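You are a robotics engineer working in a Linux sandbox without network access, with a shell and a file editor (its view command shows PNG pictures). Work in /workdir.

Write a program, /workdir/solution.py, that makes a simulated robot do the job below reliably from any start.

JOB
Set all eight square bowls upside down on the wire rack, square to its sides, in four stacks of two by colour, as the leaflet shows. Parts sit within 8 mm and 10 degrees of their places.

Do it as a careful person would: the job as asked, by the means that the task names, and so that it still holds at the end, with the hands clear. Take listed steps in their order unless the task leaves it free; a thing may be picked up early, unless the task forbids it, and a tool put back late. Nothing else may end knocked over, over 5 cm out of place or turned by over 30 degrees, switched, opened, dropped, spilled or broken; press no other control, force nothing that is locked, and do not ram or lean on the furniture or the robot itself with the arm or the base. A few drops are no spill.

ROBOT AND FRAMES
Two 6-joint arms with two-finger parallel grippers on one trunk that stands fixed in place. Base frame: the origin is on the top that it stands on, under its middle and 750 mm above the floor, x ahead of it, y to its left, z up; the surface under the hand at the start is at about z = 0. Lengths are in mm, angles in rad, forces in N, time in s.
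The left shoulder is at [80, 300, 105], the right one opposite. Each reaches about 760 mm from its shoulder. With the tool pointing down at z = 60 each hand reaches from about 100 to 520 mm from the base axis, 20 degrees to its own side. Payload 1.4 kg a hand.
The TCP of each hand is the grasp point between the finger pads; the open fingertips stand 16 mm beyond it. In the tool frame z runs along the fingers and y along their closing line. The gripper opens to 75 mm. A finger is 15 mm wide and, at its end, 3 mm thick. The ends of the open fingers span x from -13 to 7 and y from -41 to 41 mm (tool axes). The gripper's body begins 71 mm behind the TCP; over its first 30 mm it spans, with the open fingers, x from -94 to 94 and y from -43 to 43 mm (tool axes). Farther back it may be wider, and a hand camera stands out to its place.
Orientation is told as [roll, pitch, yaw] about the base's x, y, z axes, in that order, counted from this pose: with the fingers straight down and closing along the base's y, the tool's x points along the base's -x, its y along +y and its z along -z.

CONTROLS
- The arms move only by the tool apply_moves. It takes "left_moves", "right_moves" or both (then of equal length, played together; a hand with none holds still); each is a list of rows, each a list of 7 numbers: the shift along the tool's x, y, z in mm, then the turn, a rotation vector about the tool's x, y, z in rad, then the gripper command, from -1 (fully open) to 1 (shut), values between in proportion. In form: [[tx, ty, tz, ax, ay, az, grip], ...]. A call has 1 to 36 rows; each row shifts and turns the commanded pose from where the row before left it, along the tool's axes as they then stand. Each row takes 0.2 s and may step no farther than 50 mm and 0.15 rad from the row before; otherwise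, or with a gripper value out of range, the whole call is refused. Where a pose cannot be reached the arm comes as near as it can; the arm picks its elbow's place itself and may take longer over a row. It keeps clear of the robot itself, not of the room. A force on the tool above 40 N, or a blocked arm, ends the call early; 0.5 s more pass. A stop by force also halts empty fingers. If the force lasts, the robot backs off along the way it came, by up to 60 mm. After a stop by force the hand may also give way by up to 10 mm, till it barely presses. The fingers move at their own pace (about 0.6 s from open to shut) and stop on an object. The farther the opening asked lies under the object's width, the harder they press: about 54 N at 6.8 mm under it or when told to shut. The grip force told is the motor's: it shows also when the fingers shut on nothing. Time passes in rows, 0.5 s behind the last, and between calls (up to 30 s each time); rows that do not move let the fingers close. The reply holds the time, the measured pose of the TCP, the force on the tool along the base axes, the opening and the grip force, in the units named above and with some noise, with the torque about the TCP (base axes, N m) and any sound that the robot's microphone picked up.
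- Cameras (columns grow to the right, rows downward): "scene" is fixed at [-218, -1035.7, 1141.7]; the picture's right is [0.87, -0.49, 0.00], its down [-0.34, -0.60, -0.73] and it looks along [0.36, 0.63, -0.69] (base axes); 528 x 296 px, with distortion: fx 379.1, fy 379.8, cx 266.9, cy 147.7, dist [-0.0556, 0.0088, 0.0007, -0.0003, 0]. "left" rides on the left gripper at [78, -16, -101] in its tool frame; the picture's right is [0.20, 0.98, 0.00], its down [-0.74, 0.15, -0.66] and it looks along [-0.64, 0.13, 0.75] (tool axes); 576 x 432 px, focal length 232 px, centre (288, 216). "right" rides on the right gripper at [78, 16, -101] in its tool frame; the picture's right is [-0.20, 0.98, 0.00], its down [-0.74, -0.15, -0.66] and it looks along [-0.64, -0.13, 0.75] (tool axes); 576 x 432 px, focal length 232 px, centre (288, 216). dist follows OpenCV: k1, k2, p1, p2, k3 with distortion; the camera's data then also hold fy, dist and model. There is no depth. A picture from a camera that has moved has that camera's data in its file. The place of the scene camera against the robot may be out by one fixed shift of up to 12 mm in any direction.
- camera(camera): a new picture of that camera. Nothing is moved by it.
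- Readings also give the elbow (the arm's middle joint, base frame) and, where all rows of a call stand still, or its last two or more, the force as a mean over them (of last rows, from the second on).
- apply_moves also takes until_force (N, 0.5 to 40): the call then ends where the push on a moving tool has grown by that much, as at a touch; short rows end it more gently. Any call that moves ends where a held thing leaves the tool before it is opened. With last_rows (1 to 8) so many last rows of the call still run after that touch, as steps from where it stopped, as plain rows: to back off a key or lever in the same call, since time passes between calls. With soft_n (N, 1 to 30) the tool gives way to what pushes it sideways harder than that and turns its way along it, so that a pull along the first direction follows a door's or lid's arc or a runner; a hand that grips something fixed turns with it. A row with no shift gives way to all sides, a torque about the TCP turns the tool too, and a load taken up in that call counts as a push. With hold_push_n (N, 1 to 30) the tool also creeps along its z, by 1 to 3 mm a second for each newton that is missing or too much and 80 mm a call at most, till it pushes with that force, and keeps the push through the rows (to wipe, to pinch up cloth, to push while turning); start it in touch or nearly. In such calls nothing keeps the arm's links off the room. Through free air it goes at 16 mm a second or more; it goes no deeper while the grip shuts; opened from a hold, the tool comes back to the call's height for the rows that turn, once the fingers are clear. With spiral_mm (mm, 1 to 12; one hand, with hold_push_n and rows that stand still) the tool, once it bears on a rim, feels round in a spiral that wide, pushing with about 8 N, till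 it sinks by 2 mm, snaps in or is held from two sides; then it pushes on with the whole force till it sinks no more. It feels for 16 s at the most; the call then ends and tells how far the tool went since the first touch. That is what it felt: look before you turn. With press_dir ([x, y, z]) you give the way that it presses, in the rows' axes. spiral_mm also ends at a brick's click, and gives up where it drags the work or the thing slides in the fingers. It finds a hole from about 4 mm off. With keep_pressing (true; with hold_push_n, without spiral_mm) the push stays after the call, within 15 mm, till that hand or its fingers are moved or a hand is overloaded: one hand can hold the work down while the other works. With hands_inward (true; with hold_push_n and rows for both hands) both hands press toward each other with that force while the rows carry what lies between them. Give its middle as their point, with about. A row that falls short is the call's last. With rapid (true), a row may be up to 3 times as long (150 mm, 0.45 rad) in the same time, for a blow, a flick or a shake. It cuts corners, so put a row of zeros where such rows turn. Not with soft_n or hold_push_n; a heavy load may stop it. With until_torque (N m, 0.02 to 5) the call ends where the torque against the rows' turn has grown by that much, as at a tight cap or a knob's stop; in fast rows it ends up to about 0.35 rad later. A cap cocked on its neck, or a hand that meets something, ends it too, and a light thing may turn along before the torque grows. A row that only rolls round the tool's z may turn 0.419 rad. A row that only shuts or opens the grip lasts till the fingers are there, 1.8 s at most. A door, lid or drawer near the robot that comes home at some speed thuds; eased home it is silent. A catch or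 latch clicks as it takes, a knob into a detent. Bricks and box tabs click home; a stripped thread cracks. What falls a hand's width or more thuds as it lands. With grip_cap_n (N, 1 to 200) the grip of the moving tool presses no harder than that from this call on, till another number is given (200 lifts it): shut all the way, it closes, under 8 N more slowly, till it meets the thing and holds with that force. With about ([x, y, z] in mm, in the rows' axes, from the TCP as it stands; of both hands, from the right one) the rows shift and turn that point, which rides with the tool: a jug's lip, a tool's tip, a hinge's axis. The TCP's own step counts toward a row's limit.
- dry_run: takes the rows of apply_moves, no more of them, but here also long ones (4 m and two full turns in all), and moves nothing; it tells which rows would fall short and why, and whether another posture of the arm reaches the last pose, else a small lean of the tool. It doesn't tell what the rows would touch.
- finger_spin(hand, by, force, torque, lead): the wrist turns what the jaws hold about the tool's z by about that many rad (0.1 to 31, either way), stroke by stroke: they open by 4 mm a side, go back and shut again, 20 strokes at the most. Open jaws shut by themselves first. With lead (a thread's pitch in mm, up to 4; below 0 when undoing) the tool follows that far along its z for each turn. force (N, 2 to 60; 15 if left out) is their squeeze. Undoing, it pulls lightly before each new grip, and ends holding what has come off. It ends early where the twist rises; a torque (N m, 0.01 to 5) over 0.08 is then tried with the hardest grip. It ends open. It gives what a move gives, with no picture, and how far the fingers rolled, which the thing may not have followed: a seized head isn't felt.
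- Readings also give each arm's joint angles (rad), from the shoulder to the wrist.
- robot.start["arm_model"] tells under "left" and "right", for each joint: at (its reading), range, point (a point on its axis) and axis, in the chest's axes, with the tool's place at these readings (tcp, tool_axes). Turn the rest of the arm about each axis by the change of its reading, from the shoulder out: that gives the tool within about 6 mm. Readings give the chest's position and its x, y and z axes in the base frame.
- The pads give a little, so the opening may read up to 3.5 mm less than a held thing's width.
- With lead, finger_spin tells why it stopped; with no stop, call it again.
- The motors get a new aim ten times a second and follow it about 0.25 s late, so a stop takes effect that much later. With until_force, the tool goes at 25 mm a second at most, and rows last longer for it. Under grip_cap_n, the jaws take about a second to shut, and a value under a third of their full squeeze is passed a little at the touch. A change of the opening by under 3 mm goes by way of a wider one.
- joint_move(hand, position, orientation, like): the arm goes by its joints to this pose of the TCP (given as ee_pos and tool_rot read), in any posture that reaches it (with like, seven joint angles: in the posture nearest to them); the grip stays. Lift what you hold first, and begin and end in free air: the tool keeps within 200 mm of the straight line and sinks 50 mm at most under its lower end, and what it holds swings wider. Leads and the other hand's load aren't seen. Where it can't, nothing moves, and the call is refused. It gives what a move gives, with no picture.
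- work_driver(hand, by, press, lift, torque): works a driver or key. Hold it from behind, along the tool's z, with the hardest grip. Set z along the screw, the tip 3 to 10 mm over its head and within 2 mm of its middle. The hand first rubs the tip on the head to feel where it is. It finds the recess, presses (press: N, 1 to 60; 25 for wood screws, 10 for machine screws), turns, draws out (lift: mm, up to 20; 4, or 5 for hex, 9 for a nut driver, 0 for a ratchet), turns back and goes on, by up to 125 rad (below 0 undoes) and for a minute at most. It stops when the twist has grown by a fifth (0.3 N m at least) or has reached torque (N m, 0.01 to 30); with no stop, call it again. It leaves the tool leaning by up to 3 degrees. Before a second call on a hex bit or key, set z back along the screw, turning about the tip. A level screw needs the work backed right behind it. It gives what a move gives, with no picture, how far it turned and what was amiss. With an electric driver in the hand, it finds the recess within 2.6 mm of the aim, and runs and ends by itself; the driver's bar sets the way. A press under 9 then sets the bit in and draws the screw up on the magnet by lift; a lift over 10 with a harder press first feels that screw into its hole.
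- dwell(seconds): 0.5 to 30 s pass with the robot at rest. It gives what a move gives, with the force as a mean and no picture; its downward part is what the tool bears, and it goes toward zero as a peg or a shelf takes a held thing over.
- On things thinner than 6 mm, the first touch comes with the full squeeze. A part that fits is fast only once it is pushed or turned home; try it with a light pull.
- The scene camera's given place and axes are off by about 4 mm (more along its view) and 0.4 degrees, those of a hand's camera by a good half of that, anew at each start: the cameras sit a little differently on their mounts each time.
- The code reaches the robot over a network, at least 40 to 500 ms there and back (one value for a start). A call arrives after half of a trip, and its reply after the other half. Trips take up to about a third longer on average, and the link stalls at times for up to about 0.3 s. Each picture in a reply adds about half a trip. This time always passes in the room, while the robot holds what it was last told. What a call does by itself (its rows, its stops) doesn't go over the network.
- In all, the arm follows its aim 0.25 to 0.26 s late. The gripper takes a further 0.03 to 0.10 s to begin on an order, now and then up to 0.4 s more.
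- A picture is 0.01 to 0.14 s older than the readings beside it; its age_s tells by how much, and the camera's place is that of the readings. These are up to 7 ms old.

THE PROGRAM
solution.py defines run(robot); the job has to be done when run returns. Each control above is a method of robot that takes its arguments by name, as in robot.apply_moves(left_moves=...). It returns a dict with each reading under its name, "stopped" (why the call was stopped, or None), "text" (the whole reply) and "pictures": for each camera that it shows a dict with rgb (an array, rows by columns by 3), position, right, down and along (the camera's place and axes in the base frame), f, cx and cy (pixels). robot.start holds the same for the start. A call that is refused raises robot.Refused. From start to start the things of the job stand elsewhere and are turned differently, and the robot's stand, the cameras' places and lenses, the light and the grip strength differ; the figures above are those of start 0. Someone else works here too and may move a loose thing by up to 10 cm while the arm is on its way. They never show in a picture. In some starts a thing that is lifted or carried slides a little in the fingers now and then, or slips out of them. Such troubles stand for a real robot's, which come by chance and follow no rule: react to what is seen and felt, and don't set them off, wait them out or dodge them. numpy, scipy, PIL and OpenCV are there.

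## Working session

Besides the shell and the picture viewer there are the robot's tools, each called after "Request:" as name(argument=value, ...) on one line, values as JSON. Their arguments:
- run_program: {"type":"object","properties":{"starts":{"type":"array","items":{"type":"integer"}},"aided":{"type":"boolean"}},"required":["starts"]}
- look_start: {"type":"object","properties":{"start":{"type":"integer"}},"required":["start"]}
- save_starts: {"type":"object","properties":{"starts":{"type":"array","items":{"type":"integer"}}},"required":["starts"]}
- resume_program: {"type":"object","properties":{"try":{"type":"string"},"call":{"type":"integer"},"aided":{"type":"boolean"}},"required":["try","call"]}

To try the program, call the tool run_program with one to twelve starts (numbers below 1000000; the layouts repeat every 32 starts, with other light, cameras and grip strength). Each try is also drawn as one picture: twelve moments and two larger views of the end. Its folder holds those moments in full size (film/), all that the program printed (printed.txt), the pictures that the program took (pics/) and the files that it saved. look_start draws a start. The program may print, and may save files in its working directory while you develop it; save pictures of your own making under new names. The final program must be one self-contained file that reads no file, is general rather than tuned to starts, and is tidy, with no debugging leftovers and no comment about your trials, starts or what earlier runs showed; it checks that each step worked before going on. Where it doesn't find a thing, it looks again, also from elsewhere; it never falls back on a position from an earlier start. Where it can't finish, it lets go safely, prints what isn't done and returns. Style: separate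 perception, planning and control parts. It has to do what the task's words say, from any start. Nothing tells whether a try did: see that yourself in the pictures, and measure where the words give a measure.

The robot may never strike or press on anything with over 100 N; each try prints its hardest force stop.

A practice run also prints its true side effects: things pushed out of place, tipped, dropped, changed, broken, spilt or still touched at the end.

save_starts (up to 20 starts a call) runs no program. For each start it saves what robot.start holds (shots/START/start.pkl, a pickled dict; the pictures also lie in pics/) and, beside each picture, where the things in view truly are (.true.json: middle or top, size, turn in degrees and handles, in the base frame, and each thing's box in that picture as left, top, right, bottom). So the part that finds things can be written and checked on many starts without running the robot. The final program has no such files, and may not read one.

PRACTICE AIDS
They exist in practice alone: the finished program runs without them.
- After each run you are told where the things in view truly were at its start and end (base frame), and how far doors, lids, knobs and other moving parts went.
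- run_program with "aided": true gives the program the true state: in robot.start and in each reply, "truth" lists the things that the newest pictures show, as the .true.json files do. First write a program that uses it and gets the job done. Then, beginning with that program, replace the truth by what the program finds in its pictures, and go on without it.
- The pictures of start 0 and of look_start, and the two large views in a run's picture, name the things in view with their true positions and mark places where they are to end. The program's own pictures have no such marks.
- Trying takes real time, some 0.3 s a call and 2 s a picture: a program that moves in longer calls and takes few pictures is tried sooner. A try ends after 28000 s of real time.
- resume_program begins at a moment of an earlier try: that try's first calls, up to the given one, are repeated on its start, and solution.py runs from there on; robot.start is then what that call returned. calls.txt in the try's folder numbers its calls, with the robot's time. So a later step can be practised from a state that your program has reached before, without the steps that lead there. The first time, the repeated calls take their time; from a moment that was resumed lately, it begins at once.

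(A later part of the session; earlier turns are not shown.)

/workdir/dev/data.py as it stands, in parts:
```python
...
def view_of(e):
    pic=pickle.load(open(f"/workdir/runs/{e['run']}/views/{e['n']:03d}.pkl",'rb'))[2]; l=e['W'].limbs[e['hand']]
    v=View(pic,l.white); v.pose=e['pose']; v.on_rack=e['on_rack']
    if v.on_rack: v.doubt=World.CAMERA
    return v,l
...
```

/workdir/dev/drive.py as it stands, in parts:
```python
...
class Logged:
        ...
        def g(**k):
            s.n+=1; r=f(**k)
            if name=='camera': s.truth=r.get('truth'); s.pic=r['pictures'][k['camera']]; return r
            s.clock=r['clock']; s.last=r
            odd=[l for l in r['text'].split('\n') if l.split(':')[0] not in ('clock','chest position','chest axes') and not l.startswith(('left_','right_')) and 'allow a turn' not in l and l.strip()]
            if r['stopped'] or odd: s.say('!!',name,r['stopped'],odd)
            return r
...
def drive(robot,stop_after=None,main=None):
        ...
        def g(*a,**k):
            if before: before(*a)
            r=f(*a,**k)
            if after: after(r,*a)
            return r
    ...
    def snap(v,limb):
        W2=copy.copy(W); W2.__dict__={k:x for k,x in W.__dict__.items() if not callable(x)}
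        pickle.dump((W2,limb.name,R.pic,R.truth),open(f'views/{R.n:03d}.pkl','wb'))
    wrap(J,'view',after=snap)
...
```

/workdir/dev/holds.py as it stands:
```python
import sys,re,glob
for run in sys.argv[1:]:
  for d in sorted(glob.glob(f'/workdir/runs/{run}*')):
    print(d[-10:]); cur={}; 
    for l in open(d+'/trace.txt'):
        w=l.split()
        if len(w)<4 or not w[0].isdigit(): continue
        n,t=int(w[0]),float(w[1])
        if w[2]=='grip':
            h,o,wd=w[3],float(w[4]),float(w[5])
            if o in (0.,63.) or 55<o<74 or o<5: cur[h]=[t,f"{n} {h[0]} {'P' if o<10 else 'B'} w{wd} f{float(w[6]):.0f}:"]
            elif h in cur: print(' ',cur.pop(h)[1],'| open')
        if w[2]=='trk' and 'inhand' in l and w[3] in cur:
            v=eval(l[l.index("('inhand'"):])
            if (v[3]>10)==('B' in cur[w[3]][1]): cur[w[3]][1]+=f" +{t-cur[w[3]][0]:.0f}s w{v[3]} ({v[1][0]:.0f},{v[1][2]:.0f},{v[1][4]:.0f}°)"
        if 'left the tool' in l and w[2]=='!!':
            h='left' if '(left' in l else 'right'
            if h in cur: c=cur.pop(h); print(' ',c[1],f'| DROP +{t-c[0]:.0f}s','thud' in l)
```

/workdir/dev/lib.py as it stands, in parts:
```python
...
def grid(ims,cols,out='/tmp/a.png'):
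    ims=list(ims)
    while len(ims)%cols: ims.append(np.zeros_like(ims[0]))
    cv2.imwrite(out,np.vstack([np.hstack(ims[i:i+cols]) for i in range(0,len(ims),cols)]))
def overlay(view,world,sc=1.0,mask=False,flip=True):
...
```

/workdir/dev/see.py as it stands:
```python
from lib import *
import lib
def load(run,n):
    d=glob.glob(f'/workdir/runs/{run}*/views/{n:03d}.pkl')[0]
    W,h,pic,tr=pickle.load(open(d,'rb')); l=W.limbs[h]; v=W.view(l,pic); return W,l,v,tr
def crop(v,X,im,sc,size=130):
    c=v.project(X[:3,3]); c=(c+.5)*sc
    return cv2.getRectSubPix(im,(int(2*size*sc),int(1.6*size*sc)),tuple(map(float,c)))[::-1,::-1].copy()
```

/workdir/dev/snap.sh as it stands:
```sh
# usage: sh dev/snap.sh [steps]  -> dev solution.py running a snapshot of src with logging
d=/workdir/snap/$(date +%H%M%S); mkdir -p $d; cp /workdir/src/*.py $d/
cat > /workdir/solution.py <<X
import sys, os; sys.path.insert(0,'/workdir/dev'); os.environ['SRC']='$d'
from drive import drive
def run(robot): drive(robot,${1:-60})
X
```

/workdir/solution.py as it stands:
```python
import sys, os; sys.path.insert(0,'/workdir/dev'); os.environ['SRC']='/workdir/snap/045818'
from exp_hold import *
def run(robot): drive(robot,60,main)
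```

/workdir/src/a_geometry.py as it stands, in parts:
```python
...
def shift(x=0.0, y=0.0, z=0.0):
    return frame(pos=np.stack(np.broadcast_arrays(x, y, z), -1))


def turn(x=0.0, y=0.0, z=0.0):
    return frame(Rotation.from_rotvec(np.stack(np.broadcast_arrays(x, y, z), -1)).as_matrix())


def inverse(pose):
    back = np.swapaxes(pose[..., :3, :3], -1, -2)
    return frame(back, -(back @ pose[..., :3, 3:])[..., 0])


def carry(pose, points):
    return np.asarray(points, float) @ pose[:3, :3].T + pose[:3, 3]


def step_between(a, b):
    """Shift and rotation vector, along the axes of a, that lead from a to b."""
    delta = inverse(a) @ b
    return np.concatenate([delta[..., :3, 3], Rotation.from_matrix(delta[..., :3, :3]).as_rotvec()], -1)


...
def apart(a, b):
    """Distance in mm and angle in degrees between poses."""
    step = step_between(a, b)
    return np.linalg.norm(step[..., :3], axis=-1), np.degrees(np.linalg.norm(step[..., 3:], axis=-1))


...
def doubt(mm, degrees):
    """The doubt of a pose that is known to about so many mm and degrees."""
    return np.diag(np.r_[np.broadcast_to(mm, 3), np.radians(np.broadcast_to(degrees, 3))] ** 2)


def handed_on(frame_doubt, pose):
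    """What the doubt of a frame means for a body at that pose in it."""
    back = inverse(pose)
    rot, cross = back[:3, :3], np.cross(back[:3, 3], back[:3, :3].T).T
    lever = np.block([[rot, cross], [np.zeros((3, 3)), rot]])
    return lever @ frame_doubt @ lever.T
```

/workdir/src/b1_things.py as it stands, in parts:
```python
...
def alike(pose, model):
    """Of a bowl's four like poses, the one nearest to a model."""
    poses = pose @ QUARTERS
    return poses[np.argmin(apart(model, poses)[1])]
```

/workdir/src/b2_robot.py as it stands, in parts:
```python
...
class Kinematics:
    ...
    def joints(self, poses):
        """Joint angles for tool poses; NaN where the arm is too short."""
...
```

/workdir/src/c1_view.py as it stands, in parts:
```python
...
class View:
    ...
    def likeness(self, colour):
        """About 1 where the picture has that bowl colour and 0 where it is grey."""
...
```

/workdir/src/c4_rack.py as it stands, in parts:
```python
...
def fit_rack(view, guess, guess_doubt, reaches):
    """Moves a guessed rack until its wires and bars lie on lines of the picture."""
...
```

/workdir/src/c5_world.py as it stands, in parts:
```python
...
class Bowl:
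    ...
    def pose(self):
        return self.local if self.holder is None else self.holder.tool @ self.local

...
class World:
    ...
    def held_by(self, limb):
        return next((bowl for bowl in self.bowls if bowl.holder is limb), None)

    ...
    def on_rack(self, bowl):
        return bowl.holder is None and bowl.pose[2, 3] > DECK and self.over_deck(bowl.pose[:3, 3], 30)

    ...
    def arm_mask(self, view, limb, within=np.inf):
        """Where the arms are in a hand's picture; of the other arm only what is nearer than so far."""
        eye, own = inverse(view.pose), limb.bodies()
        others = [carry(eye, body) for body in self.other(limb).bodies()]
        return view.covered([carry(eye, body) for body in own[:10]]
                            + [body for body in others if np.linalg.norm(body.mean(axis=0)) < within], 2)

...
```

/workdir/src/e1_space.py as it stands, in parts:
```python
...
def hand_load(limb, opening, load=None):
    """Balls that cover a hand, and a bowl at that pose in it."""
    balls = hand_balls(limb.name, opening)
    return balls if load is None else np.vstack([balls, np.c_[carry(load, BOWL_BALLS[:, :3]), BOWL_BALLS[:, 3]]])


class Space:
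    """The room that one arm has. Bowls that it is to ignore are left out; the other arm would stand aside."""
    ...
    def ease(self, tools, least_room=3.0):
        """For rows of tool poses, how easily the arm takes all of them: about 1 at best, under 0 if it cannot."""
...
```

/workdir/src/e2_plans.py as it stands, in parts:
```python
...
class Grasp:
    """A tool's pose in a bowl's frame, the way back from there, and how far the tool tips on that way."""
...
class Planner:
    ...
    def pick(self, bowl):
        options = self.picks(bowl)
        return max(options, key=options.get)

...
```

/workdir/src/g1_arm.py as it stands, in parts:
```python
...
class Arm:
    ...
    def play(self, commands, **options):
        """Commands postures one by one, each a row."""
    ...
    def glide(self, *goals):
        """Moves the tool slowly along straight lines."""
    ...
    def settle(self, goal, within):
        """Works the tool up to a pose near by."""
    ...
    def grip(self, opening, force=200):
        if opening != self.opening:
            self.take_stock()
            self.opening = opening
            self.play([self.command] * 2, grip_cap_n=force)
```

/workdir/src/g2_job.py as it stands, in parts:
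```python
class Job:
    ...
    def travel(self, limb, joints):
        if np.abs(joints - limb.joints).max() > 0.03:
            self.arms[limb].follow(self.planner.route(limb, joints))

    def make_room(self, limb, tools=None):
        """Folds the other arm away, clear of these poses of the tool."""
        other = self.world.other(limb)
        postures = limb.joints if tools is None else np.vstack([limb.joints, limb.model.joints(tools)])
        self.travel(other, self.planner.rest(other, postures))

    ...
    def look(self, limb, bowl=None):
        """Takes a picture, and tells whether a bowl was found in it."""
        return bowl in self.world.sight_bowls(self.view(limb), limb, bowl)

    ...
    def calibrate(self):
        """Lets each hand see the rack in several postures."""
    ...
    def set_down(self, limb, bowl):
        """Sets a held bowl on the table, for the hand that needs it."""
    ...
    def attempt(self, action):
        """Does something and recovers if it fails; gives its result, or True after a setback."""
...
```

```bash
cd /workdir; sed -i "s/{R.n:03d}.pkl/{R.n:04d}.pkl/" dev/drive.py; python - <<'X'
import re
s=open('/workdir/dev/see.py').read()
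s=s.replace("d=glob.glob(f'/workdir/runs/{run}*/views/{n:03d}.pkl')[0]","d=(glob.glob(f'/workdir/runs/{run}*/views/{n:04d}.pkl')+glob.glob(f'/workdir/runs/{run}*/views/{n:03d}.pkl'))[0]")
open('/workdir/dev/see.py','w').write(s)
s=open('/workdir/dev/data.py').read()
s=s.replace("""pic=pickle.load(open(f"/workdir/runs/{e['run']}/views/{e['n']:03d}.pkl",'rb'))[2]""","""pic=pickle.load(open((glob.glob(f"/workdir/runs/{e['run']}/views/{e['n']:04d}.pkl")+glob.glob(f"/workdir/runs/{e['run']}/views/{e['n']:03d}.pkl"))[0],'rb'))[2]""")
open('/workdir/dev/data.py','w').write(s)
X
cat > dev/exp_off.py <<'X'
from drive import *
from scipy.interpolate import PchipInterpolator as PI
_h,_a,_n=BOWL_PROFILE.T; A=PI(_h,_a); N=PI(_h,_n)
def Y(x,h): h=np.clip(h,0,42); return (np.maximum(A(h)**N(h)-abs(x)**N(h),1e-9))**(1/N(h))
def tool_at(off,hc,slant=.7): return shift(x=off,z=hc-22)@turn(y=-slant)@shift(-4,0,-15)
EDGE=np.r_[np.linspace((-5,0,15),(4,0,15),10),np.linspace((4,0,15),(5,0,0),8)]
def wedge(off):
    hs=np.arange(8,35,.1); ys=[]
    for hc in hs:
        p=carry(tool_at(off,hc),EDGE); ys.append(Y(p[:,0],p[:,2]+22).max())
    return np.interp(38.2,ys,hs)
def corner(b):
    T=inverse(b.local); T=alike(inverse(T),inverse(b.grasp.tool)); p=carry(inverse(T),[4,0,15]); s=step_between(b.grasp.tool,inverse(T))
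    return f'x{p[0]:.1f} y{p[1]:.1f} h{p[2]+22:.1f} rot{np.degrees(s[3:]).round(0)}'
def main(J,R):
    W,P=J.world,J.planner; seed=int(os.getcwd().split('start')[-1]); rng=np.random.default_rng(seed)
    J.calibrate()
    for _ in range(10):
        held=[b for b in W.bowls if b.holder and b.grasp.by_base]
        if held: J.attempt(lambda: J.set_down(held[0].holder,held[0]))
        low=[b for b in W.bowls if not b.holder and not b.mouth_up and not W.on_rack(b)]
        if low: break
        J.attempt(J.step)
    b=low[0]; limb=P.pick(b)[0]; arm=J.arms[limb]; out=open('off.txt','w',buffering=1); J.make_room(limb)
    trials=[(o,d) for o in (0,17,21,24,27) for d in (-2.5,3,5.5,8)]; rng.shuffle(trials)
    trials=[(23,-2.5)]+[tuple(t) for t in trials]+[(21,-2.5),(25,-2.5),(29,-2.5)]
    for off,d in trials:
        try:
            gs=[Grasp(True,q@tool_at(off,wedge(off)),(0,0,-1)) for q in QUARTERS]
            sp=Space(W,limb,hand_load(limb,75.),[b]); m=sp.ease(b.pose@np.array([g.at([0,25,45]) for g in gs])); g=gs[m.argmax()]
            goal=b.pose@g.at(25)
            if max(apart(limb.tool,goal))>45: J.travel(limb,limb.model.joints(b.pose@g.at(70)))
            arm.glide(goal); arm.settle(goal,1.5); pose=b.pose
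            ok=J.look(limb,b); pose=alike(b.pose,pose)
            if b not in W.bowls: out.write('lost\n'); break
            arm.glide(pose@g.at(d))
            if d>0: arm.settle(pose@g.at(d),.8)
            at=carry(inverse(pose)@limb.tool,[4,0,15])+[0,0,22]
            arm.grip(60.,30); w0=limb.width; arm.play([arm.command]); w1=limb.width
            out.write(f"off {off:.0f} d {d} h0 {wedge(off):.1f} {ok} at {at.round(1)} w {w0} {w1} f{R.last[limb.name+'_grasp_force']:.0f}")
            if w1>64:
                b.holder,b.grasp=limb,g; b.local=inverse(g.at(max(d,0))); b.support=None
                try:
                    arm.glide(pose@g.at(max(d,0)+18)); out.write(f' up {limb.width}')
                    if limb.width>64:
                        ok=J.look(limb,b); out.write(f' {ok} {corner(b)}')
                        T=pose@inverse(b.local); arm.glide(shift(z=3)@pose@g.at(max(d,0))); out.write(f' down {limb.width}')
                except Setback as e: out.write(' DROP')
                b.holder=None; b.local=pose; b.support=0.0
            out.write('\n')
            arm.grip(75.); arm.glide(pose@g.at(25))
        except Setback as e:
            out.write(f' !{e}\n'); b.holder=None; b.local=pose; b.support=0.0
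            try: arm.grip(75.); arm.glide(shift(z=25)@limb.tool)
            except Setback: pass
if __name__=='__main__': print([(o,round(wedge(o),1)) for o in (0,17,21,24,27,29)])
X
cd dev; python exp_off.py; cd ..; sh dev/snap.sh; sed -i 's/^def run.*/from exp_off import main\ndef run(robot): drive(robot,60,main)/' solution.py; cat solution.py
```

```text
[(0, np.float64(13.0)), (17, np.float64(14.5)), (21, np.float64(16.6)), (24, np.float64(19.1)), (27, np.float64(21.6)), (29, np.float64(23.3))]
import sys, os; sys.path.insert(0,'/workdir/dev'); os.environ['SRC']='/workdir/snap/055454'
from drive import drive
from exp_off import main
def run(robot): drive(robot,60,main)
```

Request:
run_program(starts=[2,4,5,9], aided=true)

```text
start 2: the program ran to its end; ended at 337 s after 165 calls; force stops 0; side effects: none; picture: runs/020_start2/film.png
truly, at the start (base frame, mm): square bowl middle [278.0, 195.0, 22.0], turned 0.0 degrees; square bowl middle [432.0, -515.0, 22.0], turned -25.0 degrees; square bowl middle [233.0, 390.0, 22.0], turned -98.0 degrees; square bowl middle [437.0, -296.0, 22.0], turned -158.0 degrees; square bowl middle [467.0, 225.0, 22.0], turned -77.0 degrees; square bowl middle [244.0, -321.0, 22.0], turned 135.0 degrees; square bowl middle [445.0, 414.0, 22.0], turned -92.0 degrees; square bowl middle [246.0, -480.0, 22.0], turned 53.0 degrees; bowl leaflet middle [617.0, -431.0, 133.0], turned -91.0 degrees; wire rack middle [383.0, -38.0, 86.0], turned -90.0 degrees
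truly, at the end (base frame, mm): square bowl middle [278.0, 195.0, 22.0], turned 0.0 degrees; square bowl middle [432.0, -515.0, 22.0], turned -25.0 degrees; square bowl middle [233.0, 390.0, 22.0], turned -98.0 degrees; square bowl middle [437.0, -296.0, 22.0], turned -158.0 degrees; square bowl middle [467.0, 225.0, 22.0], turned -77.0 degrees; square bowl middle [244.0, -321.0, 22.0], turned 135.0 degrees; square bowl middle [198.0, -112.0, 22.0], turned -112.0 degrees; square bowl middle [246.0, -480.0, 22.0], turned 53.0 degrees; wire rack middle [383.0, -38.0, 86.0], turned -90.0 degrees
39 the blue bowl is not seen where it was

start 4: the program ran to its end; ended at 569 s after 320 calls; force stops 0; side effects: none; picture: runs/020_start4/film.png
truly, at the start (base frame, mm): square bowl middle [255.0, 307.0, 22.0], turned 115.0 degrees; square bowl middle [395.0, -386.0, 22.0], turned -127.0 degrees; square bowl middle [222.0, 514.0, 22.0], turned -145.0 degrees; square bowl middle [427.0, -182.0, 22.0], turned -85.0 degrees; square bowl middle [498.0, 367.0, 22.0], turned -168.0 degrees; square bowl middle [294.0, -225.0, 22.0], turned 161.0 degrees; square bowl middle [469.0, 578.0, 22.0], turned -50.0 degrees; square bowl middle [231.0, -398.0, 22.0], turned 85.0 degrees; bowl leaflet middle [608.0, -346.0, 133.0], turned -85.0 degrees; wire rack middle [383.0, 62.0, 86.0], turned -90.0 degrees
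truly, at the end (base frame, mm): square bowl middle [255.0, 307.0, 22.0], turned 115.0 degrees; square bowl middle [395.0, -386.0, 22.0], turned -127.0 degrees; square bowl middle [222.0, 514.0, 22.0], turned -145.0 degrees; square bowl middle [427.0, -182.0, 22.0], turned -85.0 degrees; square bowl middle [498.0, 367.0, 22.0], turned -168.0 degrees; square bowl middle [294.0, -225.0, 22.0], turned 161.0 degrees; square bowl middle [199.0, 115.0, 22.0], turned 61.0 degrees; square bowl middle [231.0, -398.0, 22.0], turned 85.0 degrees; wire rack middle [383.0, 62.0, 86.0], turned -90.0 degrees

start 5: the program ran to its end; ended at 522 s after 278 calls; force stops 0; side effects: none; picture: runs/020_start5/film.png
truly, at the start (base frame, mm): square bowl middle [240.0, 219.0, 22.0], turned -100.0 degrees; square bowl middle [395.0, -529.0, 22.0], turned 119.0 degrees; square bowl middle [243.0, 387.0, 22.0], turned 117.0 degrees; square bowl middle [400.0, -364.0, 22.0], turned -44.0 degrees; square bowl middle [457.0, 263.0, 22.0], turned -11.0 degrees; square bowl middle [233.0, -319.0, 22.0], turned -147.0 degrees; square bowl middle [481.0, 419.0, 22.0], turned -23.0 degrees; square bowl middle [263.0, -480.0, 22.0], turned -90.0 degrees; bowl leaflet middle [618.0, -416.0, 133.0], turned -90.0 degrees; wire rack middle [383.0, -38.0, 86.0], turned -90.0 degrees
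truly, at the end (base frame, mm): square bowl middle [240.0, 219.0, 22.0], turned -100.0 degrees; square bowl middle [395.0, -529.0, 22.0], turned 119.0 degrees; square bowl middle [243.0, 387.0, 22.0], turned 117.0 degrees; square bowl middle [400.0, -364.0, 22.0], turned -44.0 degrees; square bowl middle [457.0, 263.0, 22.0], turned -11.0 degrees; square bowl middle [233.0, -319.0, 22.0], turned -147.0 degrees; square bowl middle [199.0, -9.0, 22.0], turned 105.0 degrees; square bowl middle [263.0, -480.0, 22.0], turned -90.0 degrees; wire rack middle [399.0, -37.0, 86.0], turned -93.0 degrees
49 the blue bowl lies elsewhere than planned

start 9: the program ran to its end; ended at 466 s after 204 calls; force stops 0; side effects: none; picture: runs/020_start9/film.png
truly, at the start (base frame, mm): square bowl middle [231.0, 223.0, 22.0], turned -140.0 degrees; square bowl middle [390.0, -504.0, 22.0], turned -89.0 degrees; square bowl middle [225.0, 392.0, 22.0], turned 27.0 degrees; square bowl middle [395.0, -289.0, 22.0], turned -8.0 degrees; square bowl middle [506.0, 251.0, 22.0], turned 168.0 degrees; square bowl middle [263.0, -316.0, 22.0], turned 168.0 degrees; square bowl middle [370.0, 353.0, 22.0], turned 169.0 degrees; square bowl middle [217.0, -518.0, 22.0], turned -117.0 degrees; bowl leaflet middle [613.0, -428.0, 133.0], turned -89.0 degrees; wire rack middle [383.0, -38.0, 86.0], turned -90.0 degrees
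truly, at the end (base frame, mm): square bowl middle [231.0, 223.0, 22.0], turned -140.0 degrees; square bowl middle [390.0, -504.0, 22.0], turned -89.0 degrees; square bowl middle [225.0, 392.0, 22.0], turned 27.0 degrees; square bowl middle [395.0, -289.0, 22.0], turned -8.0 degrees; square bowl middle [506.0, 251.0, 22.0], turned 168.0 degrees; square bowl middle [269.0, -337.0, 22.0], turned 165.0 degrees; square bowl middle [267.0, -248.0, 22.0], turned 155.0 degrees; square bowl middle [217.0, -518.0, 22.0], turned -117.0 degrees; wire rack middle [397.0, -23.0, 86.0], turned -86.0 degrees; bowl leaflet middle [613.0, -428.0, 133.0], turned -89.0 degrees
```

```bash
cd /workdir; for d in runs/020*; do echo $d; sort -k2,2n -k4,4n $d/off.txt; done
```

```text
runs/020_start2
off 0 d -2.5 h0 13.0 True at [ 0.4  2.8 11.8] w 73.6 73.6 f27 up 73.6 True x-0.1 y1.2 h12.1 rot[ 1. -0.  0.] down 73.6
 !the right arm has no free way
 !the right arm has no free way
 !the right arm has no free way
 !the right arm has no free way
 !the right arm has no free way
 !the right arm has no free way
 !the right arm has no free way
 !the right arm has no free way
 !the right arm has no free way
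 !the right arm has no free way
 !the right arm has no free way
 !the right arm has no free way
 !the right arm has no free way
 !the right arm has no free way
 !the right arm has no free way
 !the right arm has no free way
 !the right arm stopped short: out of reach
 !the right arm stopped short: out of reach
off 0 d 3 h0 13.0 True at [-0.3  0.   9.8] w 72.7 72.7 f28 DROP
off 0 d 5.5 h0 13.0 True at [0.2 0.8 6. ] w 60.0 60.0 f0
off 0 d 8 h0 13.0 True at [0.3 0.1 5.1] w 59.6 59.6 f0
off 17 d 5.5 h0 14.5 True at [  0.3 -17.1   9.2] w 60.0 60.0 f0
off 23 d -2.5 h0 18.3 True at [ -0.5 -21.5  20.7] w 72.0 72.0 f29 DROP
runs/020_start4
off 0 d -2.5 h0 13.0 True at [ 1.6 -1.6 12.4] w 73.6 73.6 f29 up 73.6 True x2.1 y-0.0 h12.5 rot[0. 0. 0.] down 73.6
 !the right arm stopped short: stopped in row 1 (right hand): the held thing left the tool; the commanded pose is now the measured one
 !the right arm stopped short: stopped in row 2 (right hand): the held thing left the tool; the commanded pose is now the measured one
 !the right arm stopped short: stopped in row 2 (right hand): the held thing left the tool; the commanded pose is now the measured one
off 0 d 3 h0 13.0 True at [ 0.6 -0.2  9.6] w 71.8 71.8 f28 DROP
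off 0 d 5.5 h0 13.0 True at [-0.4  0.1  7.4] w 60.3 60.3 f1
off 0 d 8 h0 13.0 True at [-0.6  0.2  6. ] w 59.9 59.9 f0
off 17 d -2.5 h0 14.5 True at [-1.  16.9 15.1] w 60.3 60.3 f0
off 17 d 5.5 h0 14.5 True at [-0.5 16.9  9. ] w 60.2 60.2 f0
off 17 d 8 h0 14.5 True at [-16.5  -0.2   6.9] w 60.0 60.0 f0
off 21 d -2.5 h0 16.6 True at [-0.4 21.7 17.5] w 60.1 60.1 f0
off 21 d -2.5 h0 16.6 True at [-1.2 21.3 19.4] w 60.1 60.1 f0
off 21 d 3 h0 16.6 True at [ 0.2 21.4 14.5] w 60.7 60.7 f0
off 21 d 5.5 h0 16.6 True at [-21.1  -0.2  10.5] w 60.0 60.0 f0
off 21 d 8 h0 16.6 True at [-0.  19.7  7.7] w 60.3 60.3 f0
off 24 d -2.5 h0 19.1 True at [-0.9 24.8 20. ] w 60.2 60.2 f0
off 24 d 3 h0 19.1 True at [ 0.9 23.6 15.5] w 60.0 60.0 f0
off 24 d 5.5 h0 19.1 True at [-0.5 25.  14.1] w 59.9 59.9 f0
off 24 d 8 h0 19.1 True at [ 0.7 23.8 10. ] w 60.1 60.1 f0
off 27 d -2.5 h0 21.6 True at [-0.6 27.6 23.8] w 60.0 60.0 f0
off 27 d 3 h0 21.6 True at [-0.4 26.9 18.4] w 60.2 60.2 f0
off 27 d 5.5 h0 21.6 True at [-27.2   0.3  16.6] w 60.0 60.0 f0
off 27 d 8 h0 21.6 True at [-0.3 26.8 13. ] w 60.1 60.1 f0
off 29 d -2.5 h0 23.3 True at [-0.8 31.2 26.6] w 60.6 60.6 f0
runs/020_start5
off 0 d -2.5 h0 13.0 True at [ 0.8 -1.1 13.9] w 73.8 73.8 f26 up 73.8 True x-0.9 y-0.3 h12.8 rot[ 1. -0.  1.] down 73.8
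 !the right arm cannot reach that far
 !the right arm cannot reach that far
 !the right arm cannot reach that far
 !the right arm cannot reach that far
 !the right arm cannot reach that far
 !the right arm cannot reach that far
 !the right arm cannot reach that far
 !the right arm cannot reach that far
 !the right arm cannot reach that far
off 0 d 3 h0 13.0 True at [0.3 0.6 9.5] w 60.0 60.0 f0
off 0 d 8 h0 13.0 True at [-0.5 -0.2  4.6] w 59.8 59.8 f0
off 17 d 5.5 h0 14.5 True at [-17.9  -0.6  10.2] w 60.2 60.2 f0
off 17 d 8 h0 14.5 True at [-17.5  -0.4   6.9] w 60.0 60.0 f0
off 21 d 3 h0 16.6 True at [-21.1  -1.2  12.8] w 60.0 60.0 f0
off 21 d 5.5 h0 16.6 True at [-22.2  -1.   12.6] w 60.2 60.2 f0
off 21 d 8 h0 16.6 True at [-20.2  -0.9   8.9] w 60.1 60.1 f1
off 23 d -2.5 h0 18.3 True at [-24.8   0.   21.4] w 60.3 60.3 f0
off 24 d -2.5 h0 19.1 True at [-22.7  -0.9  19.9] w 60.4 60.4 f0
off 24 d 3 h0 19.1 True at [-24.1  -2.   16.2] w 60.1 60.1 f0
off 27 d -2.5 h0 21.6 True at [-29.5  -1.5  19.3] w 60.4 60.4 f0
off 27 d 3 h0 21.6 True at [-25.   -0.6  15.9] w 60.3 60.3 f0
off 27 d 5.5 h0 21.6 True at [-26.2  -1.   15.1] w 59.8 59.8 f0
off 27 d 8 h0 21.6 True at [-28.1  -2.6  16.6] w 60.1 60.1 f0
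runs/020_start9
off 0 d -2.5 h0 13.0 True at [ 0.7  0.8 13.3] w 73.8 73.8 f28 up 73.8 True x0.0 y2.6 h13.5 rot[ 0. -0.  1.] down 73.8
 !the right arm cannot reach that far
 !the right arm cannot reach that far
 !the right arm cannot reach that far
 !the right arm cannot reach that far
 !the right arm cannot reach that far
 !the right arm cannot reach that far
 !the right arm cannot reach that far
 !the right arm cannot reach that far
 !the right arm cannot reach that far
 !the right arm cannot reach that far
 !the right arm cannot reach that far
 !the right arm cannot reach that far
 !the right arm cannot reach that far
 !the right arm cannot reach that far
 !the right arm cannot reach that far
off 0 d 3 h0 13.0 True at [ 0.3 -0.1 10.4] w 72.5 72.5 f27 up 72.5 True x-0.2 y0.1 h10.4 rot[0. 0. 1.] down 72.5
off 0 d 5.5 h0 13.0 True at [-0.4  0.3  7.6] w 60.4 60.4 f2
off 0 d 8 h0 13.0 True at [-0.5 -0.   5.7] w 60.1 60.1 f0
off 17 d 5.5 h0 14.5 True at [-17.    0.7   9.2] w 60.1 60.1 f0
off 23 d -2.5 h0 18.3 True at [-21.1   0.3  22.1] w 72.9 72.9 f28 DROP
off 24 d -2.5 h0 19.1 True at [-24.7   1.6  21. ] w 60.0 60.0 f0
off 24 d 3 h0 19.1 True at [-23.8   1.1  15.9] w 60.2 60.2 f0
off 24 d 5.5 h0 19.1 True at [-24.1  -0.2  13.2] w 60.4 60.4 f0
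```

```bash
cd /workdir
for d in runs/019*; do echo; echo $d; cut -c1-400 $d/hold.txt; done; cd dev; python holds.py 016 | grep ' B '
```

```text
runs/019_start0

base f52 73.1: 73.0 73.0 72.4 72.4 72.7 72.7 72.7 72.6 72.6 72.6 72.6 72.6 72.6 72.3 the right arm stopped short: stopped in row 19 (right hand): the held thing left the tool; the commanded pose is now the measured one

runs/019_start1

pinch f60 2.4: 2.4 2.4 [-0.4 -0.2  1.2  3.3  0.8  2.2]
 2.4 2.4 [-0.1 -0.1  0.8  3.   1.   1.9]
 2.4 2.4 [ 0.  -0.2  0.6  2.8  0.9  1.9]
 2.4 2.4 [ 0.3 -0.1  0.3  2.7  1.1  1.8]
 2.4 2.4 [ 0.4 -0.1  0.4  2.8  1.1  1.8]
 2.4 2.4 [ 0.4 -0.1  0.9  3.1  1.   2. ]
 2.4 2.4 [ 0.5 -0.1  0.9  3.1  1.1  1.9]
 2.4 2.4 [ 0.6 -0.1  0.9  3.1  1.1  1.9]
 t296.9 f60 [ 0.5 -0.2  1.1  3.2  1.1  2. ]
weak f10 3.2: 2.9 3.2 [ 0.6 -0.1  1.1  3.5  1.3  1.9]
 3.3 2.9 [-0.5  0.1 -2.   2.6 -2.8  1. ]
 2.9 2.9 [-1.6  0.2 -2.9  2.9 -5.3  1.1]
 2.9 2.9 [-1.8  0.1 -2.5  3.2 -5.2  1.4]
 t382.9 f10 [-1.8  0.1 -2.5  3.3 -5.1  1.4]

runs/019_start3

pinch f50 2.2: 2.2 2.2 [-0.1 -0.3  0.5  1.4  2.   1.3]
 2.2 2.2 [-0.2 -0.4  0.9  1.3  5.2  1.3]
 2.2 2.2 [ 0.3 -0.3 -2.2 -0.1  8.6  0.1]
 2.2 2.2 [ 0.3 -0.3 -2.6 -0.2  8.6 -0. ]
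 2.2 2.2 [ 0.2 -0.3 -2.5 -0.2  8.8  0. ]
 2.2 2.2 [ 0.1 -0.4 -2.7 -0.2  8.4  0. ]
 2.2 2.2 [ 0.2 -0.4 -2.8 -0.3  8.5 -0. ]
 2.2 2.2 [ 0.2 -0.3 -2.7 -0.2  8.5  0. ]
 t268.1 f50 [ 0.2 -0.4 -2.7 -0.2  8.5 -0. ]
weak f11 2.9: 2.9 2.9 [ 0.3 -0.3 -3.  -0.5  8.5  0.1]
 2.9 2.9 [-2.6 -0.4 -5.2 -0.2 10.4  0.4]
 2.9 2.9 [-2.6 -0.4 -5.2 -0.3 10.4  0.5]
 2.8 2.8 [-6.  -0.2 -5.6  1.7  5.3  2. ]
 t346.8 f10 [-6.  -0.3 -5.8  1.6  5.3  2. ]

runs/019_start4

base f53 72.7: 71.4 the right arm stopped short: stopped in row 5 (right hand): the held thing left the tool; the commanded pose is now the measured one

runs/019_start5

base f51 72.7: 72.7 72.4 72.3 72.3 72.0 72.0 71.9 71.9 71.9 71.9 71.7 71.7 71.7 71.6 71.6 71.6 t331.5 f46 [-4.3 -0.2  0.8 -1.1 -1.  -0.2]

runs/019_start9

base f55 73.0: 72.1 72.1 the right arm stopped short: stopped in row 21 (right hand): the held thing left the tool; the commanded pose is now the measured one
  57 r B w73.3 f52: +4s w73.3 (2,-1,-0°) +30s w72.9 (2,-1,-1°) +37s w72.9 (2,-1,-1°) | open
  105 l B w73.0 f56: +3s w73.0 (1,-1,-0°) +22s w72.4 (1,-1,-1°) +27s w72.4 (1,-1,-1°) | open
  152 r B w72.0 f54: +4s w72.0 (-4,2,-1°) +27s w72.0 (-4,2,-2°) +32s w71.9 (-4,2,-2°) | open
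  197 l B w73.3 f58: +4s w73.3 (-0,-3,2°) +19s w73.2 (-1,0,-1°) +24s w73.2 (-1,-0,-1°) | open
  263 r B w72.7 f56: +4s w72.7 (2,-2,-0°) +28s w72.4 (3,-2,-1°) +34s w72.4 (2,-2,-0°) | open
  339 l B w72.9 f58: +4s w72.9 (-0,-0,-1°) +23s w72.8 (-0,-0,-2°) +28s w71.6 (-1,-2,-0°) | open
  407 r B w72.9 f58: +4s w72.9 (2,-0,0°) +19s w72.8 (2,-1,-0°) +26s w72.7 (2,-1,-1°) | open
  734 l B w73.0 f59: +4s w73.0 (1,-1,-1°) +26s w71.8 (0,-3,2°) +31s w71.7 (0,-3,2°) | DROP +48s False
  828 l B w73.0 f56: +3s w73.0 (1,-1,-0°) | DROP +17s True
  60 r B w73.1 f53: +3s w73.1 (-2,1,-0°) +30s w73.0 (-2,1,0°) +36s w72.8 (-2,0,-0°) | open
  113 l B w73.0 f50: +3s w73.0 (3,-1,0°) +27s w71.8 (2,-2,2°) +33s w71.8 (2,-2,2°) | open
  163 r B w73.2 f60: +3s w73.2 (-1,-0,-0°) | DROP +19s True
  234 r B w73.0 f56: +3s w73.0 (-2,1,0°) +18s w72.9 (-1,0,-0°) +21s w72.9 (-1,0,-0°) | open
  284 l B w73.0 f59: +3s w73.0 (4,-3,-1°) +12s w72.9 (3,-2,-2°) +18s w72.9 (3,-1,-3°) | open
  366 r B w73.6 f57: +3s w73.6 (-1,0,-0°) +17s w73.6 (-1,0,-1°) +22s w73.6 (-1,-0,-1°) | open
  446 l B w72.8 f59: +3s w72.8 (1,-0,-1°) +22s w72.8 (1,-0,-2°) +26s w72.8 (1,-0,-2°) | open
  520 r B w72.9 f55: +3s w72.9 (-3,3,-0°) +23s w72.8 (-3,3,-0°) +26s w72.8 (-3,3,-0°) | open
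  569 l B w73.3 f57: +3s w73.3 (-1,1,-1°) +20s w73.2 (-1,1,-1°) +26s w73.2 (-1,1,-1°) | open
  62 r B w73.4 f44: +3s w72.1 (-2,-2,2°) | DROP +14s True
  101 r B w73.1 f47: +3s w73.1 (-2,1,-0°) +15s w73.0 (-2,1,-0°) +21s w73.0 (-2,2,-1°) | open
  150 l B w72.7 f49: +3s w72.6 (0,-0,-0°) +26s w72.6 (0,-1,-1°) +32s w72.6 (0,-1,-0°) | open
  203 r B w73.5 f46: +3s w73.1 (-1,-1,2°) +18s w73.0 (-1,-1,2°) +24s w72.7 (-1,-2,2°) | open
  264 l B w73.5 f46: +3s w73.0 (-2,-5,6°) +14s w71.9 (-4,-0,0°) +20s w71.9 (-4,-0,0°) | DROP +24s False
  299 l B w73.4 f46: +2s w72.4 (-1,-1,-0°) +10s w72.4 (-1,-1,-1°) +14s w72.4 (-1,-1,-1°) | open
  363 r B w72.9 f47: +3s w72.8 (-2,2,-2°) +25s w71.9 (-2,2,-2°) +29s w71.9 (-2,2,-2°) | open
  843 l B w73.2 f48: +3s w73.2 (1,-0,-0°) +22s w73.1 (1,-0,-0°) +29s w73.1 (0,-0,-0°) | open
  922 r B w73.1 f47: +3s w73.1 (3,-3,-0°) +28s w71.8 (2,-4,2°) +32s w71.8 (2,-4,2°) | open
  953 r B w71.2 f42: +2s w71.2 (1,-5,-1°) | DROP +6s False
```

```bash
cd /workdir/dev; cat jumps.py; sed -i 's/\[-7:-4\]/.split("\/")[-1][:-4]/; s/\[-8:-4\]/.split("\/")[-1][:-4]/' jumps.py; for r in 019_start0 020_start5 020_start9; do echo $r; python jumps.py $r | cut -c1-200 | head -24; done; grep -n -B6 -A3 PRINT ../runs/019_start0/trace.txt | cut -c1-200 | head -50
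```

```text
from see import *
for run in sys.argv[1:]:
  for d in sorted(glob.glob(f'/workdir/runs/{run}*')):
    print(d[-10:]); known=[]
    for p in sorted(glob.glob(d+'/views/*.pkl')):
        W,h,pic,tr=pickle.load(open(p,'rb')); n=int(p[-8:-4].strip('/'))
        held=[b.pose[:3,3] for b in W.bowls if b.holder]
        for t in tr:
            c=np.array(t['centre'])
            if any(np.linalg.norm(c-x)<30 for x in held): continue
            if not any(np.linalg.norm(c-k)<3 for k in known):
                known.append(c)
                if n>40: print(f"  {n} {t['name'][-4:]} {c.astype(int).tolist()} y{t['yaw']:.0f} t{t['tilt']}",end=';')
    print()
019_start0
019_start0

020_start5
020_start5
  49 bowl [428, 468, 22] y-21 t0;  86 bowl [158, -141, 22] y25 t180;  99 bowl [171, -134, 22] y28 t180;  110 bowl [177, -128, 22] y35 t180;  132 bowl [189, -116, 22] y35 t180;  179 bowl [211, -71, 22]
020_start9
020_start9
  84 bowl [145, -139, 87] y-169 t180;  87 bowl [225, -228, 22] y156 t180;  103 bowl [233, -233, 22] y153 t180;  113 bowl [241, -235, 22] y160 t180;  113 rack [388, -39, 86] y-89 t0;  135 bowl [266, -3
25- 29   81.4   trk right pink True m 1.00 s 0.68 est [  53.5 -267.1   24.1] tilt 1 err [-0.5 -1.1  2.1] ttilt 0 0.0
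26- 29   81.4   new right blue m 1.00 s 1.00 est [ -77.3 -421.2   21.7] tilt 0 err [ 0.7 -3.2 -0.3] ttilt 0
27- 29   81.4   new right yellow m 1.00 s 0.88 est [  60.8 -433.3   25.2] tilt 1 err [-1.2 -0.3  3.2] ttilt 0
28- 29   81.4 == take blue
29- 31   87.4   grip left 36.0 36.1 0.0 [2.3, -0.2, 1.7]
30- 33   90.0   trk left blue True m 0.97 s 1.00 est [125.2 447.5  20.7] tilt 1 err [-9.8  3.5 -1.3] ttilt 0 0.0
31: 33   90.0 PRINT the blue bowl lies elsewhere than planned
32- 33   90.0 == recover
33- 34   91.6 == take blue
34- 34   91.6   grip left 36.0 36.1 0.0 [0.3, -0.5, 1.4]
35- 36   93.6   trk left blue True m 1.00 s 0.97 est [148.7 455.5  20.8] tilt 1 err [-5.3  4.5 -1.2] ttilt 0 0.0
36: 36   93.6 PRINT the blue bowl lies elsewhere than planned
37- 36   93.6 == recover
38- 37   95.0 == take blue
39- 37   95.0   grip left 36.0 36.1 0.0 [-3.3, -1.3, 0.3]
```

```bash
cd /workdir/dev; grep -B8 -A6 PRINT ../runs/020_start5/trace.txt | cut -c1-200 | head -30; grep -B8 -A6 PRINT ../runs/020_start2/trace.txt | cut -c1-200 | head -30; grep -h PRINT ../runs/01[789]*/trace.txt | cut -c1-150
```

```text
 42  132.2   trk right blue True m 0.74 s 0.54 est [-120.9 -448.7   23.4] tilt 1 err [-0.9 -6.7  1.4] ttilt 0 0.0
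 42  132.2   trk right green True m 1.00 s 0.67 est [-152.1 -288.2   22.3] tilt 1 err [-2.1 -7.2  0.3] ttilt 0 0.0
 42  132.2   new right yellow m 1.00 s 0.81 est [  10.7 -496.7   24.3] tilt 0 err [-1.3 -5.7  2.3] ttilt 0
 42  132.2 == take blue
 44  139.7   grip left 36.0 36.3 0.0 [-0.4, 1.1, -0.6]
 46  143.1   trk left blue True m 1.00 s 0.67 est [ 91.5 463.4  22.5] tilt 1 err [-6.5  6.4  0.5] ttilt 0 0.0
 48  146.2   settle left 1 [3.4 0.5] [0.6 0.2]
 49  146.2   trk left blue True m 0.99 s 0.83 est [ 39.6 509.5  24.2] tilt 1 err [-5.4  3.5  2.2] ttilt 0 0.0
 49  146.2 PRINT the blue bowl lies elsewhere than planned
 49  146.2 == recover
 50  148.6 == take blue
 50  148.6   grip left 36.0 36.3 0.1 [-0.1, -0.7, -3.8]
 52  152.4   trk left blue True m 0.98 s 1.00 est [ 37.2 510.5  22.7] tilt 1 err [-7.8  4.5  0.7] ttilt 0 0.0
 57  158.0   settle left 4 [4.3 0.5] [2.1 0.3]
 58  158.0   trk left blue True m 1.00 s 0.96 est [ 38.  509.3  22.5] tilt 0 err [-7.   3.3  0.5] ttilt 0 0.0
 32   96.6   trk left blue True m 1.00 s 1.00 est [ 58.3 456.9  20.2] tilt 0 err [-3.7  4.9 -1.8] ttilt 0 0.0
 35  106.7   trk right pink True m 1.00 s 1.00 est [  53.9 -262.    22.1] tilt 1 err [-0.1 -4.   0.1] ttilt 0 0.0
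 35  106.7   trk right green True m 1.00 s 0.80 est [-139.5 -289.6   19.6] tilt 1 err [-0.5 -6.6 -2.4] ttilt 0 0.0
 35  106.7   trk right yellow True m 1.00 s 1.00 est [  49.8 -481.7   23.4] tilt 0 err [ 0.8 -4.7  1.4] ttilt 0 0.0
 35  106.7   new right blue m 1.00 s 0.64 est [-134.8 -446.3   23.6] tilt 0 err [ 2.2 -4.3  1.6] ttilt 0
 35  106.7 == take blue
 37  112.2   grip left 36.0 36.0 0.0 [-1.1, 1.3, -2.9]
 39  116.3   trk left blue False m 0.00 s 0.61 est [ 58.3 456.9  20.2] tilt 0 err [-27.7  88.9  -1.8] ttilt 0 0.0
 39  116.3 PRINT the blue bowl is not seen where it was
 39  116.3 == recover
 40  118.0 == search
 42  120.2   trk left pink True m 0.97 s 1.00 est [-154.9  429.1   23.4] tilt 1 err [-4.9  1.1  1.4] ttilt 0 0.0
 42  120.2   new left blue m 1.00 s 1.00 est [ 82.4 368.8  21.3] tilt 1 err [-3.6  0.8 -0.7] ttilt 0
 42  120.2 == take blue
 42  120.2   grip left 36.0 36.0 0.0 [-4.1, 0.9, -5.5]
 73  173.1 PRINT the left arm stopped short: stopped in row 2 (right hand): the held thing left the tool; the commanded pose is now the measured one
 75  176.0 PRINT the blue bowl has left the fingers
100  222.2 PRINT the left arm stopped short: stopped in row 2 (right hand): the held thing left the tool; the commanded pose is now the measured one
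102  225.1 PRINT the blue bowl has left the fingers
 33   90.0 PRINT the blue bowl lies elsewhere than planned
 36   93.6 PRINT the blue bowl lies elsewhere than planned
```

```bash
cd /workdir/dev; cat > /tmp/m.py <<'X'
import sys; sys.path.insert(0,'/workdir/dev')
from see import *
import re
ims=[]
for run in ('016_start1','016_start2','016_start3'):
    d=f'/workdir/runs/{run}'; mode=None
    for l in open(d+'/trace.txt'):
        w=l.split()
        if len(w)>3 and w[2]=='==': mode=w[3]; k=0
        if mode=='stack' and 'inhand' in l:
            n=int(w[0]); k+=1
            if k>1: continue
            W,limb,v,tr=load(run,n); p0=v.pose.copy(); t=time.time()
            cal=W.calibration; coloured=np.max([v.likeness(c) for c in COLOURS],axis=0)>.6
            v.hidden=W.arm_mask(v,limb)|cv2.dilate(coloured.astype('u1'),np.ones((5,5)))
            e=inverse(v.pose)@W.rack; loose=handed_on(doubt(2.5,.6),e)
            f=fit_rack(v,e,loose,(8,)); b=W.held_by(limb)
            rel=inverse(f.pose)@inverse(limb.mount)@b.local; rel0=inverse(W.rack)@b.pose
            tb=[t for t in tr if 'square' in t['name'] and t['centre'][2]>200]; rk=[t for t in tr if 'rack' in t['name']]
            c=carry(inverse(shift(*rk[0]['centre'][:2])@turn(z=np.radians(rk[0]['yaw']+90))),tb[0]['centre']) if tb and rk else np.zeros(3)
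            offs=[fit_rack(v,e@s,loose,(8,)).matched for s in (shift(x=33),shift(y=30),shift(x=-20,y=-20))]
            print(run[-1],n,b.colour,f'm {f.matched:.3f} s {f.seen:.2f}',np.round(offs,3),'fit err',(rel[:3,3]-c).round(1),'model err',(rel0[:3,3]-c).round(1),f'{time.time()-t:.2f}')
            if len(ims)<6 and run[-1]=='2': ims.append(overlay(v,W,1.0))
grid(ims,3)
X
python /tmp/m.py
```

```text
1 66 blue m 0.170 s 0.27 [0.089 0.116 0.069] fit err [-1.  -1.7  0.7] model err [-0.  -2.9  0.6] 0.15
1 113 pink m 0.172 s 0.26 [0.128 0.083 0.087] fit err [-0.9 -2.4  1.9] model err [-0.3  0.7  1.8] 0.11
1 161 green m 0.192 s 0.29 [0.135 0.062 0.109] fit err [ 0.4 -2.1  0.1] model err [ 2.  -4.3  1.9] 0.12
1 205 yellow m 0.135 s 0.32 [0.054 0.048 0.046] fit err [ 2.3 -0.6 -0.9] model err [ 2.6 -0.2 -0.1] 0.13
1 272 blue m 0.089 s 0.15 [0.056 0.01  0.052] fit err [ 0.2 -3.2 -0. ] model err [ 0.5 -5.5  1.1] 0.09
1 347 pink m 0.110 s 0.18 [0.063 0.04  0.023] fit err [-1.1 -3.7  1. ] model err [-0.8 -1.1  2.1] 0.11
1 414 green m 0.135 s 0.24 [0.107 0.006 0.061] fit err [ 0.8 -2.6  0.2] model err [ 1.2 -3.2  1.5] 0.18
1 743 yellow m 0.112 s 0.25 [0.07  0.041 0.015] fit err [-2.8 -2.8  3.9] model err [-1.1 -0.4  3.1] 0.17
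2 69 blue m 0.162 s 0.26 [0.067 0.108 0.089] fit err [ 0.1 -1.7 -0.6] model err [ 0.1 -1.9 -0.3] 0.13
2 122 pink m 0.169 s 0.24 [0.097 0.082 0.064] fit err [-2.9 -1.2  1.5] model err [-2.6 -0.1 -0.4] 0.10
2 242 green m 0.205 s 0.34 [0.147 0.088 0.105] fit err [ 0.5 -2.4  0.5] model err [ 0.7 -2.4  0.9] 0.12
2 291 yellow m 0.161 s 0.40 [0.109 0.053 0.079] fit err [ 0.1 -2.5  0.9] model err [ 2.5 -0.6  0.6] 0.13
2 373 blue m 0.105 s 0.18 [0.072 0.023 0.048] fit err [-1.8 -1.6  1.5] model err [-0.9 -1.7  2.5] 0.08
2 455 pink m 0.145 s 0.12 [0.061 0.035 0.044] fit err [-1.4 -1.6  1.5] model err [-1.3  0.2  1. ] 0.11
2 528 green m 0.145 s 0.17 [0.129 0.048 0.062] fit err [ 1.1 -2.8  0.3] model err [ 1.5 -4.8  2.7] 0.14
2 577 yellow m 0.107 s 0.29 [0.118 0.016 0.027] fit err [-1.6 -2.   1.5] model err [-1.5 -2.6  1.6] 0.22
3 108 blue m 0.191 s 0.30 [0.106 0.1   0.08 ] fit err [ 0.4 -1.1  0.1] model err [ 1.4 -3.4 -0.7] 0.11
3 158 pink m 0.180 s 0.19 [0.113 0.135 0.06 ] fit err [-2.8 -1.3  1.2] model err [-2.2 -1.  -0.6] 0.09
3 210 green m 0.184 s 0.33 [0.125 0.069 0.076] fit err [-1.   0.3  0.6] model err [-0.4 -1.1  0.1] 0.11
3 271 yellow m 0.163 s 0.31 [0.092 0.046 0.074] fit err [ 4.8 -2.6 -0.2] model err [ 4.9 -2.3 -1.3] 0.10
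3 305 yellow m 0.166 s 0.33 [0.106 0.062 0.092] fit err [-2.  -3.4  1.3] model err [-2.  -2.5  0.7] 0.12
3 371 blue m 0.105 s 0.18 [0.063 0.02  0.036] fit err [ 1.1 -1.3  2. ] model err [ 1.5 -3.2  1.2] 0.18
3 851 pink m 0.132 s 0.16 [0.116 0.041 0.037] fit err [-2.7 -2.1  1.7] model err [-1.6 -0.   1.6] 0.11
3 931 green m 0.136 s 0.24 [0.097 0.023 0.052] fit err [ 0.  -1.9  1.9] model err [-0.2 -2.1  2.6] 0.11
```

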